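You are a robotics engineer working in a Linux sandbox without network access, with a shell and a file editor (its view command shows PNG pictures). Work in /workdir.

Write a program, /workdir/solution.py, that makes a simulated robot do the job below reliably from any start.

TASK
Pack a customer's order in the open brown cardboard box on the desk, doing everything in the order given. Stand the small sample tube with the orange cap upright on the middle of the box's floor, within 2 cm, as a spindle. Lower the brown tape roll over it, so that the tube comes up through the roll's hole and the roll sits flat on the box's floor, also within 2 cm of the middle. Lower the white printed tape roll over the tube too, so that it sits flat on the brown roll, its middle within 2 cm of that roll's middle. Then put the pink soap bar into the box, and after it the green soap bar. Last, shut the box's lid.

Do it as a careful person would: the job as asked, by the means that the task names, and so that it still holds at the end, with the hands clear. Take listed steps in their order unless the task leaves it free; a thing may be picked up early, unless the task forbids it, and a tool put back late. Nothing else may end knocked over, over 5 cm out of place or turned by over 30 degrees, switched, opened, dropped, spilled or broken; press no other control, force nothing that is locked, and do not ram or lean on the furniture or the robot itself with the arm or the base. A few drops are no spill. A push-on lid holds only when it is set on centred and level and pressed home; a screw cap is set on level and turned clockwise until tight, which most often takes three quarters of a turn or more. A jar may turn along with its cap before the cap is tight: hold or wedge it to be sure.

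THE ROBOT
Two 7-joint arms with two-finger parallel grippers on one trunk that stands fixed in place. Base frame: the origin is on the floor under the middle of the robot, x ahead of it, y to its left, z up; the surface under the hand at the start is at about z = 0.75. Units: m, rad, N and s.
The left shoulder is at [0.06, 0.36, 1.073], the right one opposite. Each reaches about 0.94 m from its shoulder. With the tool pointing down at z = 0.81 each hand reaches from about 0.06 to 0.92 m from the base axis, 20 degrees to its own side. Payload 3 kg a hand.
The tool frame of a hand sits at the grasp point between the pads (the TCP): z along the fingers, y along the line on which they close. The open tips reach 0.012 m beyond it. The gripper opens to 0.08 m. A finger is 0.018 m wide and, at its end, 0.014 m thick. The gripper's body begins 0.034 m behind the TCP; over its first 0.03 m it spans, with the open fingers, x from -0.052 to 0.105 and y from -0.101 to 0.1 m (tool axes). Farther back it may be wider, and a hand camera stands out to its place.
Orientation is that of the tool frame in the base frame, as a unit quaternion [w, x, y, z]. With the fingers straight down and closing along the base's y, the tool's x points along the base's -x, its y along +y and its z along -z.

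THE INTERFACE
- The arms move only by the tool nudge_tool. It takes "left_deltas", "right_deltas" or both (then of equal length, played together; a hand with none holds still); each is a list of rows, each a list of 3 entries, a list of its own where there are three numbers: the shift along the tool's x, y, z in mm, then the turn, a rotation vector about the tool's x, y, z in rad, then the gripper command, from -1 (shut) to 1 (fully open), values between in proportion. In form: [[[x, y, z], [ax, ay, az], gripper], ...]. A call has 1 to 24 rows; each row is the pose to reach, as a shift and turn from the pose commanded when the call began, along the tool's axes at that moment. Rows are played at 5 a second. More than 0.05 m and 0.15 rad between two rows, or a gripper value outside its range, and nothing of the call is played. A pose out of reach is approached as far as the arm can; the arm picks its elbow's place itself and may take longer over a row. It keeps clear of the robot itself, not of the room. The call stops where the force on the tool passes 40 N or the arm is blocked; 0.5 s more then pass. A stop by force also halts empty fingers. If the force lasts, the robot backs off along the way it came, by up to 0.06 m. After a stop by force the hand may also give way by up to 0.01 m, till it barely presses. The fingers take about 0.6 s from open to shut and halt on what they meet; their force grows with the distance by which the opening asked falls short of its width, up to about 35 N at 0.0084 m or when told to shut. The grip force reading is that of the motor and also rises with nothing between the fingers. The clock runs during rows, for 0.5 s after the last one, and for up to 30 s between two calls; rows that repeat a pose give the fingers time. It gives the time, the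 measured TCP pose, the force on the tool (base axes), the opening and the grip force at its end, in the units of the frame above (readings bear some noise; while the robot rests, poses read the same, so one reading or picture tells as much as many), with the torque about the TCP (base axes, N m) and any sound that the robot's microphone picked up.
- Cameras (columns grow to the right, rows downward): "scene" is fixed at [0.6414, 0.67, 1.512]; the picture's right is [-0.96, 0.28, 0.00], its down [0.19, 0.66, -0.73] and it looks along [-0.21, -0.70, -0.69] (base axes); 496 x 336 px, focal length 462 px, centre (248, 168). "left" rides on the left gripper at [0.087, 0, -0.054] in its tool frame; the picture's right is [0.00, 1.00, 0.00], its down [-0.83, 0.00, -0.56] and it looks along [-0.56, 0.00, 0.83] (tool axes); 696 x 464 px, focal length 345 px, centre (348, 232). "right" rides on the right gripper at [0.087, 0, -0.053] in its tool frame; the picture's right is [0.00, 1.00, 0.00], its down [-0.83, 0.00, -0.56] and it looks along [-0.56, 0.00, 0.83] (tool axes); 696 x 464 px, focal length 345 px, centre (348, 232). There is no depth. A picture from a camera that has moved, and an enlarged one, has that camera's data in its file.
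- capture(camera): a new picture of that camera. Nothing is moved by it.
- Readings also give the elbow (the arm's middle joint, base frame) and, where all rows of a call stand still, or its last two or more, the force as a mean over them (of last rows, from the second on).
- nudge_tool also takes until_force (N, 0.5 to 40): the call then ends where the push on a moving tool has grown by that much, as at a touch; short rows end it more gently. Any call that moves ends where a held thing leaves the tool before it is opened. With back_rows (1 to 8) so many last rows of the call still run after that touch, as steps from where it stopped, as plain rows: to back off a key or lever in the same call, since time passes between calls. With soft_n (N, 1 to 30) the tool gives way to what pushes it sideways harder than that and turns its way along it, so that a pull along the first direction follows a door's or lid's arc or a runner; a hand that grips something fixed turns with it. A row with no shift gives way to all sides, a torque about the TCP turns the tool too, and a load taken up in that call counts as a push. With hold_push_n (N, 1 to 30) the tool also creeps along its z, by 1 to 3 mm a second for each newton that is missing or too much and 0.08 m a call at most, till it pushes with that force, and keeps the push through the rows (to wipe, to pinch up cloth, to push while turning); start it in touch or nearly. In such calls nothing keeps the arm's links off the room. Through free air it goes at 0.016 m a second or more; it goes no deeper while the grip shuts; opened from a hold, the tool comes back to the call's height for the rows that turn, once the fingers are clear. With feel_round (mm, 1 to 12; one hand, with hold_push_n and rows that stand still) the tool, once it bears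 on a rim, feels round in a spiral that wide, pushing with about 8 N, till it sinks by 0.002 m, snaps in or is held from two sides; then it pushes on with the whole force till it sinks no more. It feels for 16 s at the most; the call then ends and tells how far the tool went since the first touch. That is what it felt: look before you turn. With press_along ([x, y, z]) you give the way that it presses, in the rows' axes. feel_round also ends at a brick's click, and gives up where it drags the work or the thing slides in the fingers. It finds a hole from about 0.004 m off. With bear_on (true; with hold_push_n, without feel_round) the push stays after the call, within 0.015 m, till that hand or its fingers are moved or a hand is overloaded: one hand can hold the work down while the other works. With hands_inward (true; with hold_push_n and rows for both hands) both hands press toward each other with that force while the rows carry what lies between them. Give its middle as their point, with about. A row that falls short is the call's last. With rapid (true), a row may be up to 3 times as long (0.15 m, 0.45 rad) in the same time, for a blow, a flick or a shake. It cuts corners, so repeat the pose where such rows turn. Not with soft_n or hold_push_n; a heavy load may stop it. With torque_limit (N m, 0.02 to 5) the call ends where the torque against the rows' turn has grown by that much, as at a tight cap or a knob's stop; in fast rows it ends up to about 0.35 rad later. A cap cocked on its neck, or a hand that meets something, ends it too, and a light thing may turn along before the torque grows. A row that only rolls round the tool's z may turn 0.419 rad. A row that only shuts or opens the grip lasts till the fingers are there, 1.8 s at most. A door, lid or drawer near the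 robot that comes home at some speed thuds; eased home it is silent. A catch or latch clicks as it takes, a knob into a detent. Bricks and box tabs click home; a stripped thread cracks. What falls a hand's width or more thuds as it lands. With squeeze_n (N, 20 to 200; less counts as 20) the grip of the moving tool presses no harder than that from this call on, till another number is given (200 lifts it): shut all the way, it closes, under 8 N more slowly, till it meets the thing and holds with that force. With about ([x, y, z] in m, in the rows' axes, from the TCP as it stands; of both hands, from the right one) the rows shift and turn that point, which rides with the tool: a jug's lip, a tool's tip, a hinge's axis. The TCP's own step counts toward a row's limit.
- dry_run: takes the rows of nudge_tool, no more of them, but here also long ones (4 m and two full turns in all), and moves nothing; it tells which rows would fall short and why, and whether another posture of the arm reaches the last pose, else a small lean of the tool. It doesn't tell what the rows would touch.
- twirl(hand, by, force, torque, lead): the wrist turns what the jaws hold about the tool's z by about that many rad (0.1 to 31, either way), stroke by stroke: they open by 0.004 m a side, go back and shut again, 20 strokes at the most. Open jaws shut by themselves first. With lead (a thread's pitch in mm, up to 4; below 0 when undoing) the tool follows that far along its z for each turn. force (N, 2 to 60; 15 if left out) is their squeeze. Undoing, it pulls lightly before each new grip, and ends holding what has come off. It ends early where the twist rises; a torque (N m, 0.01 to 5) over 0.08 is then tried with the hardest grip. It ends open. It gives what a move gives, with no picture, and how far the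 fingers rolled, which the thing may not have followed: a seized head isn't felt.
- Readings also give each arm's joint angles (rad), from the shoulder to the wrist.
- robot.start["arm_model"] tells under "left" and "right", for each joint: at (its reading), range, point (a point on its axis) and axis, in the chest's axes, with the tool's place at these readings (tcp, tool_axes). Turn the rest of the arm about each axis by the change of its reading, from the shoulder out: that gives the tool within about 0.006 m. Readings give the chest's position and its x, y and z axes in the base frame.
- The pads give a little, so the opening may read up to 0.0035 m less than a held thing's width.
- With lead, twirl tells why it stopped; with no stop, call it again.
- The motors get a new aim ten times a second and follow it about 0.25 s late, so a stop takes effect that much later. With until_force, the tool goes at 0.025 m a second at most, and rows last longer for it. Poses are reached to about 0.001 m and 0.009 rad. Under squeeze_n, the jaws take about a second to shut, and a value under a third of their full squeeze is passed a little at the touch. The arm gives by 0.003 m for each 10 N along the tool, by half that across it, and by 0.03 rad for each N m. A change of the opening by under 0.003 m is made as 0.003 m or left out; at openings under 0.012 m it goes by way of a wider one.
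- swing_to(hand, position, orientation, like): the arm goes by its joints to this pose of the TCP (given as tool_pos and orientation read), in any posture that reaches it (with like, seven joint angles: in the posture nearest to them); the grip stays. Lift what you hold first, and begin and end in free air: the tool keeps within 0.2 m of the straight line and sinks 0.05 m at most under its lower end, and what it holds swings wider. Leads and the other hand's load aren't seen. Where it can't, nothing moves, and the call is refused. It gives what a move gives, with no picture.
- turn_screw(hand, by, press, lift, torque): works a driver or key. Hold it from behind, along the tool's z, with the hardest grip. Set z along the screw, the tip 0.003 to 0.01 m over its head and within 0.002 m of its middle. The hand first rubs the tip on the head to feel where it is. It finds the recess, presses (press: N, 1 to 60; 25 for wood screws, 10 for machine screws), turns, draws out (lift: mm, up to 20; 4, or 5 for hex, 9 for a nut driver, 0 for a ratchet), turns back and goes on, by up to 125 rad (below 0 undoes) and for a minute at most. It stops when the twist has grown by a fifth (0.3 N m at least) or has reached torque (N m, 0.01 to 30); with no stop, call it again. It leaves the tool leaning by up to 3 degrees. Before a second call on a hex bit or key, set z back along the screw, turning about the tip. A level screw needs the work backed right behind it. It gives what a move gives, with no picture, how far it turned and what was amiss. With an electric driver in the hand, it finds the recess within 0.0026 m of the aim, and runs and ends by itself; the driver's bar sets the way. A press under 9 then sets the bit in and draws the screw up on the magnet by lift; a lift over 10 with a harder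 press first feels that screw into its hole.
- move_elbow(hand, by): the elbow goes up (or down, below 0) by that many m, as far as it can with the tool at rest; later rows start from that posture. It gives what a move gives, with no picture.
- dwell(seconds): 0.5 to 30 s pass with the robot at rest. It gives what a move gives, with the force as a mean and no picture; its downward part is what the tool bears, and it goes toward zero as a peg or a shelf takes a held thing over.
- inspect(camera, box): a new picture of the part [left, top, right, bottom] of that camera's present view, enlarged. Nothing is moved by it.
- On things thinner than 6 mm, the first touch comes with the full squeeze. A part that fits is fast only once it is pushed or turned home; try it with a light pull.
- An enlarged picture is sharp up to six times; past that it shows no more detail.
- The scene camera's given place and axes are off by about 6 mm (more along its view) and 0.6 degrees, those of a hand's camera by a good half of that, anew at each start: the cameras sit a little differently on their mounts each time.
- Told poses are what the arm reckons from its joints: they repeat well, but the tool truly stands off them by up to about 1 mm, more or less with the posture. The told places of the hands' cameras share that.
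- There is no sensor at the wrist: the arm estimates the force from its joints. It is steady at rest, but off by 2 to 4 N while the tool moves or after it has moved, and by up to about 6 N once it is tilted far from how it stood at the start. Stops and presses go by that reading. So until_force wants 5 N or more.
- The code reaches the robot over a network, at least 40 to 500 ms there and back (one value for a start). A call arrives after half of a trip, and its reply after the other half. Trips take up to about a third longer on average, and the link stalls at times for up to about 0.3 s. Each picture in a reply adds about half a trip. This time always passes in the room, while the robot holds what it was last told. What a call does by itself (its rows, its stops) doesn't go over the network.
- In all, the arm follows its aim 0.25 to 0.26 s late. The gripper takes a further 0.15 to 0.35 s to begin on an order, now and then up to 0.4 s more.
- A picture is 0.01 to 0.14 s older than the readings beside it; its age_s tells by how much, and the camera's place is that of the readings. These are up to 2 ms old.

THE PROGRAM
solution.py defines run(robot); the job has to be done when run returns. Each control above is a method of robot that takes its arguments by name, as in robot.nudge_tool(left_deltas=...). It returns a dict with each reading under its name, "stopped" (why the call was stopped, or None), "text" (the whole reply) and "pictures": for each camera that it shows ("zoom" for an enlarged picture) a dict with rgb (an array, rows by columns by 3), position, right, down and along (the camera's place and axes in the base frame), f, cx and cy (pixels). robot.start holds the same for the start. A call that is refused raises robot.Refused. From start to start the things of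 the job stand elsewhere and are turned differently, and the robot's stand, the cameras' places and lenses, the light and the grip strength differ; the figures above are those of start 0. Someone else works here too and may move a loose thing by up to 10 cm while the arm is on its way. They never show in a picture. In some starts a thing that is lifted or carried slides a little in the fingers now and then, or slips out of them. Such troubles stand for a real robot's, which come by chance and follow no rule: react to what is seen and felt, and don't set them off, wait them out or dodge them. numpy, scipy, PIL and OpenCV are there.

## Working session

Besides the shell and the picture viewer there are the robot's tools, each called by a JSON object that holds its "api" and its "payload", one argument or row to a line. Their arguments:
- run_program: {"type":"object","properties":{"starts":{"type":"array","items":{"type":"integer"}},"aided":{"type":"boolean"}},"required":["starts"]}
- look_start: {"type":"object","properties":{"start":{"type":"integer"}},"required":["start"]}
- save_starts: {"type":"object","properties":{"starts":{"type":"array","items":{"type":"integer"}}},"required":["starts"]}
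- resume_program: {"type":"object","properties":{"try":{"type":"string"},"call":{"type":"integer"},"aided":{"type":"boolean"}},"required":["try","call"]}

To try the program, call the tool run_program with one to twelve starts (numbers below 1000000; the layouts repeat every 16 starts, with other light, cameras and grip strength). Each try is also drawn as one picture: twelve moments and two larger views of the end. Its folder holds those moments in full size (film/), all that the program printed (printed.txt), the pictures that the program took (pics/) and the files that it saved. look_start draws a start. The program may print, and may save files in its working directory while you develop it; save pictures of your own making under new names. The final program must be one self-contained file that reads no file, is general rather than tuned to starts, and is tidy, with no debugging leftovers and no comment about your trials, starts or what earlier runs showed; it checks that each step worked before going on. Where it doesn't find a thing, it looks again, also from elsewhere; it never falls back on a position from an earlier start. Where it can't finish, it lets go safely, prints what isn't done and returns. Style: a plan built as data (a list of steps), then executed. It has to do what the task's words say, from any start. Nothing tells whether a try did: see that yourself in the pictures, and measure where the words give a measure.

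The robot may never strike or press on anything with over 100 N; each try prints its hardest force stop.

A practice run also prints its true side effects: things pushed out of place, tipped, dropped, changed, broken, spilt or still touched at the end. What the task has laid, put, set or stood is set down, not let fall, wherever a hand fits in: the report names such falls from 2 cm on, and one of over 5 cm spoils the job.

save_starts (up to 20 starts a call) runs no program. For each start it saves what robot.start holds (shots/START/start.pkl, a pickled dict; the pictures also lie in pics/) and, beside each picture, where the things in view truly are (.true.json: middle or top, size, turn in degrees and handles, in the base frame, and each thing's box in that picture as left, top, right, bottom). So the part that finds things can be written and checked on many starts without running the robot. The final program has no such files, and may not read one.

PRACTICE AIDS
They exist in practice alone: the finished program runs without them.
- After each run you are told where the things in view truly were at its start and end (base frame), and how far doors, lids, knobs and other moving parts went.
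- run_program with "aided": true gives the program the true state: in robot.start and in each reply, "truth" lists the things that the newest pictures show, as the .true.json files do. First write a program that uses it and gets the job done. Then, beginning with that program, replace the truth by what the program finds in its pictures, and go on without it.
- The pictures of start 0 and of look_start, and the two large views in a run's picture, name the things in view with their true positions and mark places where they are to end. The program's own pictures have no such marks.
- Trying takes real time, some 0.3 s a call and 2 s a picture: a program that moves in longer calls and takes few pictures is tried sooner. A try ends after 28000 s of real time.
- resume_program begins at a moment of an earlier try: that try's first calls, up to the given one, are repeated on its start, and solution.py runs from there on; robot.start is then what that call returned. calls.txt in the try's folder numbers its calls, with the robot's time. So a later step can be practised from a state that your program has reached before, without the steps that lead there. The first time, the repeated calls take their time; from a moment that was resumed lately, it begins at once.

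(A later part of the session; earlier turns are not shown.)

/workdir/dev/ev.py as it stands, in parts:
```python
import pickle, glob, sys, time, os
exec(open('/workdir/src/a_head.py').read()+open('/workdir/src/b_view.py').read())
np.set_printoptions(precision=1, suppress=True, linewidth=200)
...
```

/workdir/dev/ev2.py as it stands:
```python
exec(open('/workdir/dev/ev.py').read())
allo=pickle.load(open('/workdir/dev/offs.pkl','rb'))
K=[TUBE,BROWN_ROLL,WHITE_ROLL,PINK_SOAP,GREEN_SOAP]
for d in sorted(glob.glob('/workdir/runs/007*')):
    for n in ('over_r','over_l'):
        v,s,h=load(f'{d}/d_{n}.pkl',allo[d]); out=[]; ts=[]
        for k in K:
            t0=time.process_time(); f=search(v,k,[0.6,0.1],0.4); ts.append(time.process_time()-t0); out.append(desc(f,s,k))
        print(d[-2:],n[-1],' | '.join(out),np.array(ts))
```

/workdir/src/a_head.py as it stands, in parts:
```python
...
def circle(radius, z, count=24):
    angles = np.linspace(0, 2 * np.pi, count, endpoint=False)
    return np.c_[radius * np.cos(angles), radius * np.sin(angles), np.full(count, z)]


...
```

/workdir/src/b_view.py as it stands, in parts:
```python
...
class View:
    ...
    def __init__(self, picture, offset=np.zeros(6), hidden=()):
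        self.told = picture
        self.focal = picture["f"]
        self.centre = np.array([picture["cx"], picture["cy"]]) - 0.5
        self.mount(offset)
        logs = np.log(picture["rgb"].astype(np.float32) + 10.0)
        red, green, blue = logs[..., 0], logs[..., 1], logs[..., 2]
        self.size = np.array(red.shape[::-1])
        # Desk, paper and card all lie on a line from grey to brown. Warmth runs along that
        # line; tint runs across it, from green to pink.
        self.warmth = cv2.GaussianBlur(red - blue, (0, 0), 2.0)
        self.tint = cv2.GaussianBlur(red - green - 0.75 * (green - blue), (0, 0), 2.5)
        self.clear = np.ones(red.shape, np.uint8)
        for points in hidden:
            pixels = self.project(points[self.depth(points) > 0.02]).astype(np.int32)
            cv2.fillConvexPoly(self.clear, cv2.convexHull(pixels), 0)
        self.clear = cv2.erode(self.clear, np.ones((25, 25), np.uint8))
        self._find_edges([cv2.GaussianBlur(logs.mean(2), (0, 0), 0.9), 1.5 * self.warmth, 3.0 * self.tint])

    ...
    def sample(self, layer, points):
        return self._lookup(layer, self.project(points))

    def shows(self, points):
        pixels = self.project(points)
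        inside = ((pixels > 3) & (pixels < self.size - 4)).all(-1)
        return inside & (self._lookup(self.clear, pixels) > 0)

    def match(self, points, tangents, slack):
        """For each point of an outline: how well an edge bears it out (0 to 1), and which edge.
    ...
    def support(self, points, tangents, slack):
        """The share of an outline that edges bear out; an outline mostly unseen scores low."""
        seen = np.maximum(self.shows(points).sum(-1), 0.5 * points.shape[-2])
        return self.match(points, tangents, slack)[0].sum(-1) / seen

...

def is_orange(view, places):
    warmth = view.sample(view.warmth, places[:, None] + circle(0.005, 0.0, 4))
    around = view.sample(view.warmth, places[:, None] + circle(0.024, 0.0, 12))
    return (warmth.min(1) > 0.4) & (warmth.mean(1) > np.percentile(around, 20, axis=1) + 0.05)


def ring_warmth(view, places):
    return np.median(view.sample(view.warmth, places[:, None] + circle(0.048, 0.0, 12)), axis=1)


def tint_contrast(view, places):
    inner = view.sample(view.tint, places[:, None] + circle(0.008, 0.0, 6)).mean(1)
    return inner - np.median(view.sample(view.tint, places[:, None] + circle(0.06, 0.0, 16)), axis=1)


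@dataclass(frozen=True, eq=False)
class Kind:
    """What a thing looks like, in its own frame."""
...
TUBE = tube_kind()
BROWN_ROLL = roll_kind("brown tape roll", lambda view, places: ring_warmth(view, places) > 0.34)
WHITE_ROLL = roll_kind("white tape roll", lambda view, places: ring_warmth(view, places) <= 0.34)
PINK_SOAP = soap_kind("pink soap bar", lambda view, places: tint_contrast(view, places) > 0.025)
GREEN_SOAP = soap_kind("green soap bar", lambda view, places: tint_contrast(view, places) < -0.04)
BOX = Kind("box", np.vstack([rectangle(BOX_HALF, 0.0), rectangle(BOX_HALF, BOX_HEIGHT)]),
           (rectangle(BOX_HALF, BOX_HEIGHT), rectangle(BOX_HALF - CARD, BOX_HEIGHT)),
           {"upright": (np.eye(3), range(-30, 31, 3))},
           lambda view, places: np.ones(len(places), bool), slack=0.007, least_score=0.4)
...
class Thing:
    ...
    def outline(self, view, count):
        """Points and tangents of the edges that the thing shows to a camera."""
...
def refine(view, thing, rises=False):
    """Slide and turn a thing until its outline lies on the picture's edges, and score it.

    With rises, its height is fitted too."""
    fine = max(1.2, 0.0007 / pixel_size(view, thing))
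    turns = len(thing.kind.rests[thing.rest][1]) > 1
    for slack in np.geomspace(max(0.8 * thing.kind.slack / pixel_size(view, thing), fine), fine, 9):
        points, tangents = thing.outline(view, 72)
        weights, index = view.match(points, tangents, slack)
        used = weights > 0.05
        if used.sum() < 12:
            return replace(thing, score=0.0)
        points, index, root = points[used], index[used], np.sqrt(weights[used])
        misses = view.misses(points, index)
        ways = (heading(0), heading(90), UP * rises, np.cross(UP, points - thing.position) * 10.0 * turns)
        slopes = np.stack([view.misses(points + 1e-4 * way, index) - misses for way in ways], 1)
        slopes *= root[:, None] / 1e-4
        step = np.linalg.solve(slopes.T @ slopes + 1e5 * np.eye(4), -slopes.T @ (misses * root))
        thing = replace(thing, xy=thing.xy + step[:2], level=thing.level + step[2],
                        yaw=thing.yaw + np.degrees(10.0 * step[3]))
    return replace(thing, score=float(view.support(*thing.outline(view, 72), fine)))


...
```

View /tmp/z.png

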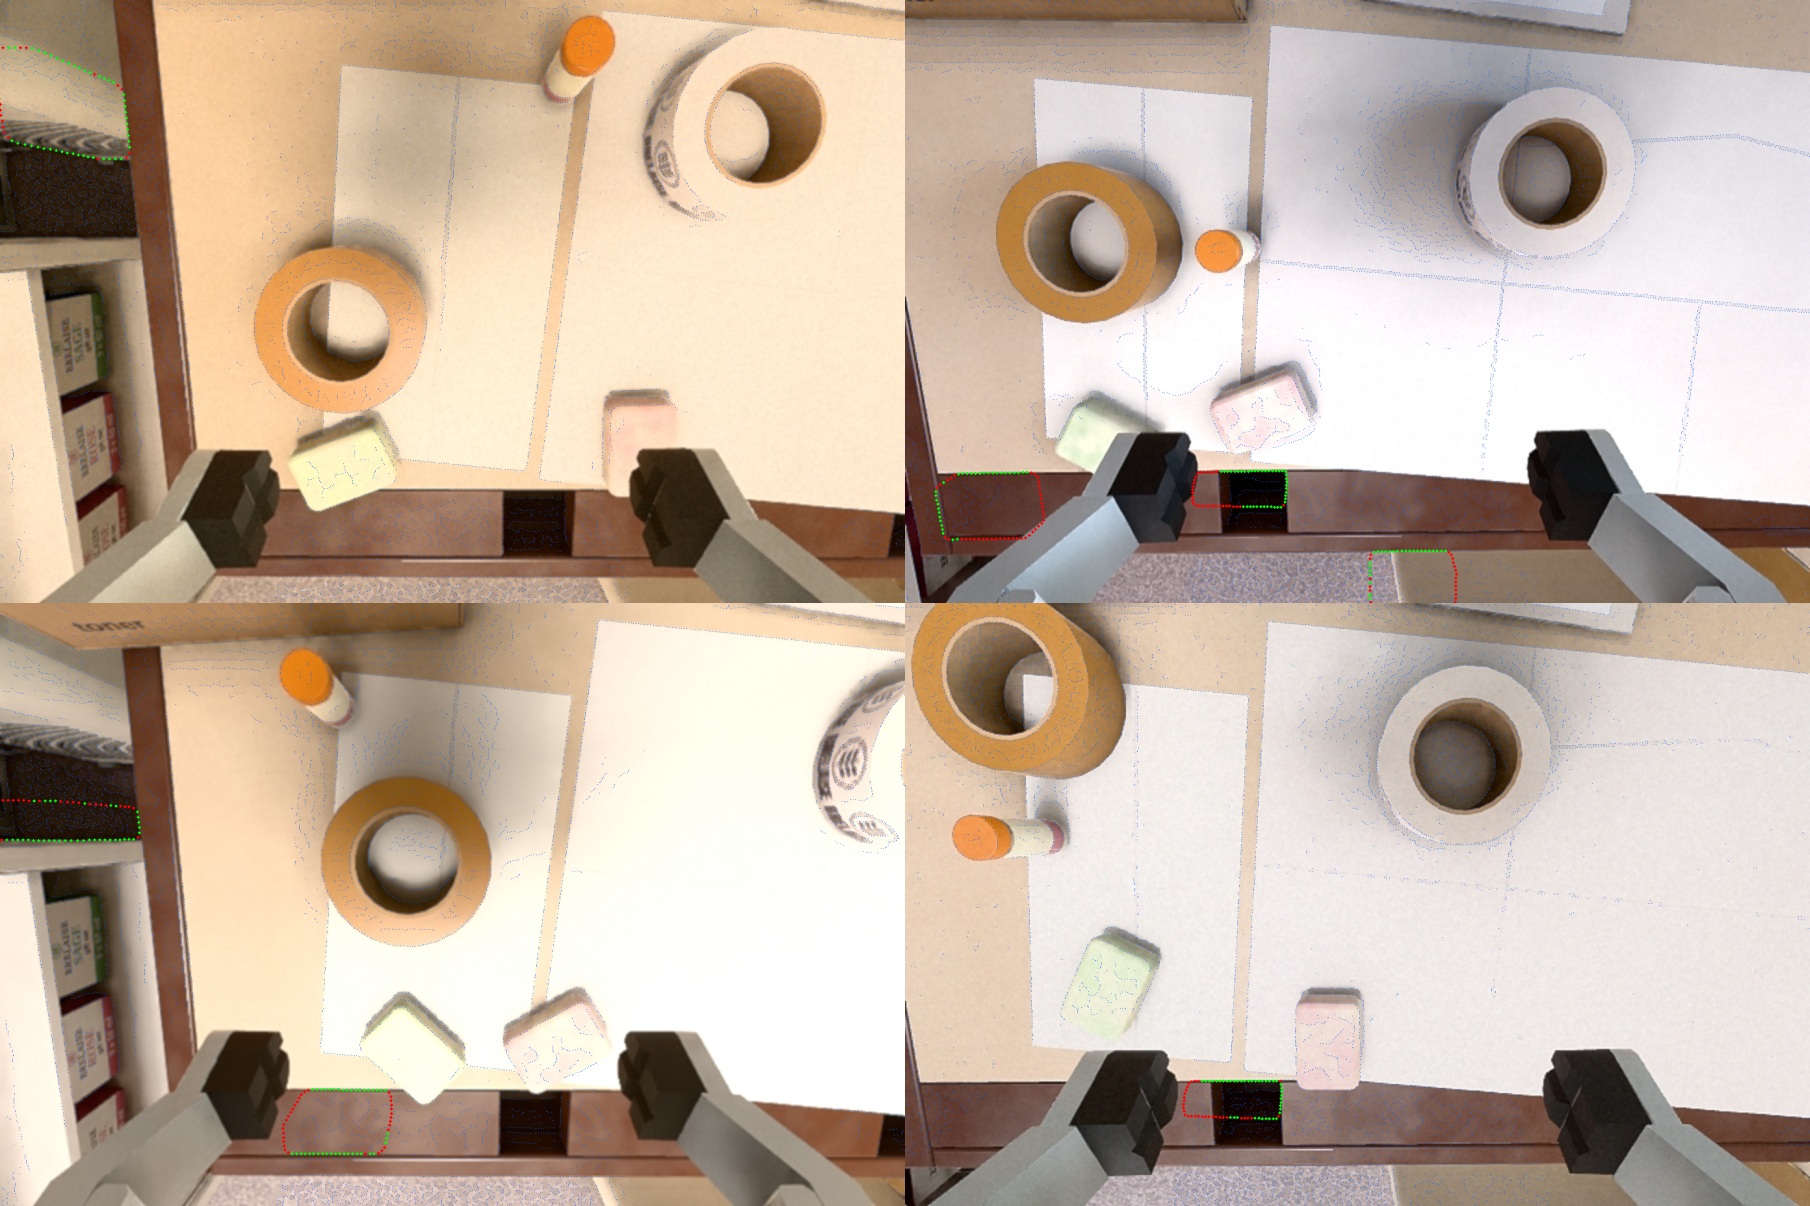

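```bash
cd /workdir; python3 - <<'E'
s=open('src/b_view.py').read()
s=s.replace("""        self.clear = np.ones(red.shape, np.uint8)
""","""        self.light = cv2.GaussianBlur(logs.max(2), (0, 0), 2.0)
        self.light -= np.percentile(self.light, 65)
        self.clear = np.ones(red.shape, np.uint8)
""")
a=s.index('def is_orange('); b=s.index('@dataclass(frozen=True, eq=False)\nclass Kind')
s=s[:a]+'''def around(view, layer, places, radius, count=8):
    return view.sample(layer, places[:, None] + circle(radius, 0.0, count))


def is_orange(view, places):
    warmth = around(view, view.warmth, places, 0.005, 4)
    nearby = np.percentile(around(view, view.warmth, places, 0.024, 12), 20, axis=1)
    return (warmth.min(1) > 0.4) & (warmth.mean(1) > nearby + 0.05) & (view.sample(view.light, places) > -0.35)


def is_brown_ring(view, places):
    return np.median(around(view, view.warmth, places, 0.048, 12), axis=1) > 0.34


def soap_tint(view, places):
    """How much pinker than their surroundings bright places are."""
    nearby = np.median(around(view, view.tint, places, 0.06, 16), axis=1)
    bright = around(view, view.light, places, 0.008).min(1) > -0.4
    return bright * (around(view, view.tint, places, 0.008).mean(1) - nearby)


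'''+s[b:]
s=s.replace("lambda view, places: ring_warmth(view, places) > 0.34","is_brown_ring").replace("lambda view, places: ring_warmth(view, places) <= 0.34","lambda view, places: ~is_brown_ring(view, places)")
s=s.replace("tint_contrast(view, places) > 0.025","soap_tint(view, places) > 0.015").replace("tint_contrast(view, places) < -0.04","soap_tint(view, places) < -0.035")
s=s.replace("""    return replace(thing, score=float(view.support(*thing.outline(view, 72), fine)))
""","""    points, tangents = thing.outline(view, 72)
    score = view.support(points, tangents, fine)
    if turns and thing.kind is not BOX:  # plain shapes must be borne out all round
        parts = np.where(view.shows(points), view.match(points, tangents, fine)[0], 0.25)
        score = np.sort(sum(np.roll(parts, shift) for shift in range(12)) / 12)[:48].mean()
    return replace(thing, score=float(score))
""")
open('src/b_view.py','w').write(s)
E
python3 dev/ev2.py
```

```text
18 r upr s=0.60 [ 0.1 -0.2] | upr s=0.72 [0.6 1. ] | upr s=0.50 [-1.1  1.2] | upr s=0.52 [-245.1 -396. ] 87.7 | lyi s=0.54 [2.3 0.5] -0.4 [1.8 0.5 0.4 1.2 1. ]
18 l upr s=0.65 [-0.4  1.1] | upr s=0.75 [-0.2  0.8] | upr s=0.61 [-0.9  1. ] | lyi s=0.72 [0.4 1.1] 0.2 | upr s=0.26 [-29.5  31.1] 83.1 [0.9 0.3 0.5 0.9 1.3]
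19 r upr s=0.67 [0.1 0.7] | upr s=0.73 [0.5 0.9] | upr s=0.51 [-1.3  3.5] | lyi s=0.45 [-1.6  1.2] 2.9 | lyi s=0.63 [1.6 1.5] -0.9 [1.2 0.5 0.4 1.3 1.3]
19 l upr s=0.67 [-0.5  0. ] | upr s=0.73 [-0.7 -0.3] | upr s=0.53 [-0.6  0.8] | lyi s=0.52 [-2.2 -1.5] 3.5 | lyi s=0.58 [0.1 0.8] -0.8 [1.3 0.3 0.5 1.2 1.4]
20 r upr s=0.64 [0.8 0.4] | upr s=0.78 [1.2 1. ] | upr s=0.48 [0.6 1.7] | on  s=0.19 [-231.5 -316.9] 11.7 | lyi s=0.67 [1.8 0.8] -0.6 [0.7 0.3 0.5 0.8 0.9]
20 l upr s=0.69 [ 0.4 -1. ] | upr s=0.84 [ 0.2 -2.3] | upr s=0.64 [ 0.6 -0.6] | lyi s=0.78 [ 1.6 -1.3] 0.1 | lyi s=0.65 [ 1.7 -3. ] -0.0 [0.9 0.2 0.7 0.8 1.3]
21 r upr s=0.64 [ 0.4 -0.3] | upr s=0.69 [ 0.2 -1. ] | upr s=0.27 [  17.3 -597. ] | lyi s=0.28 [-142.  -118.8] -37.4 | lyi s=0.53 [-0.5 -2.6] -0.2 [0.6 0.3 0.6 1.2 1. ]
21 l upr s=0.69 [-0.2  0.1] | upr s=0.78 [ 0.4 -0.7] | upr s=0.64 [0.5 1.5] | lyi s=0.44 [ 2.3 -1. ] 1.0 | lyi s=0.28 [-292.9  -86.7] 42.6 [1.  0.2 0.6 0.7 1.1]
23 r upr s=0.72 [-1.4 -0.5] | upr s=0.75 [-0.9  0.4] | upr s=0.28 [   1.1 -590.2] | lyi s=0.60 [-1.6  0.2] -0.1 | lyi s=0.66 [-0.7  0.8] 0.7 [0.5 0.1 0.8 0.7 1. ]
23 l upr s=0.69 [0.8 1.5] | upr s=0.81 [1.2 0.9] | upr s=0.70 [-0.   1.3] | lyi s=0.61 [1.7 0.7] 1.2 | upr s=0.23 [-174.9  129.9] -13.0 [0.8 0.1 0.8 0.8 1.4]
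25 r upr s=0.67 [1.2 0.6] | upr s=0.73 [ 0.9 -0.5] | upr s=0.29 [ -21.2 -592.5] | lyi s=0.73 [ 1.8 -0.2] -0.9 | lyi s=0.51 [ 1.7 -2.1] -0.6 [0.5 0.2 0.7 1.4 0.9]
25 l upr s=0.69 [ 0.  -0.3] | upr s=0.83 [ 0.2 -0.7] | upr s=0.68 [-0.3  0.4] | lyi s=0.83 [ 0.2 -0.5] 0.6 | lyi s=0.35 [ 2.  -0.5] 0.7 [1.5 0.3 0.8 1.1 1.4]
29 r upr s=0.66 [0.3 1. ] | upr s=0.75 [-0.2  0.4] | upr s=0.52 [0.8 1.3] | upr s=0.29 [-246.7 -397.1] -23.4 | lyi s=0.78 [ 1.4 -0.1] 1.0 [0.5 0.2 0.8 0.5 1.2]
29 l upr s=0.64 [ 0.8 -0.4] | upr s=0.85 [ 0.4 -1.1] | upr s=0.76 [ 0.1 -0.2] | lyi s=0.80 [ 1.1 -0. ] 0.7 | lyi s=0.58 [ 1.5 -0.6] 1.3 [1.  0.1 0.8 0.6 1.9]
31 r upr s=0.68 [ 0.2 -0.6] | upr s=0.83 [-0.3 -0.4] | upr s=0.30 [  -2.7 -643.6] | lyi s=0.78 [-0.1 -0.4] -0.1 | lyi s=0.78 [ 0.7 -0.4] 0.2 [0.8 0.4 0.5 1.1 1.2]
31 l upr s=0.64 [2.7 2.1] | upr s=0.78 [3.3 2.1] | upr s=0.61 [0.7 2.3] | lyi s=0.81 [2.  1.4] 0.6 | lyi s=0.25 [169.6 236.7] -5.7 [0.9 0.2 0.7 0.9 1.2]
```

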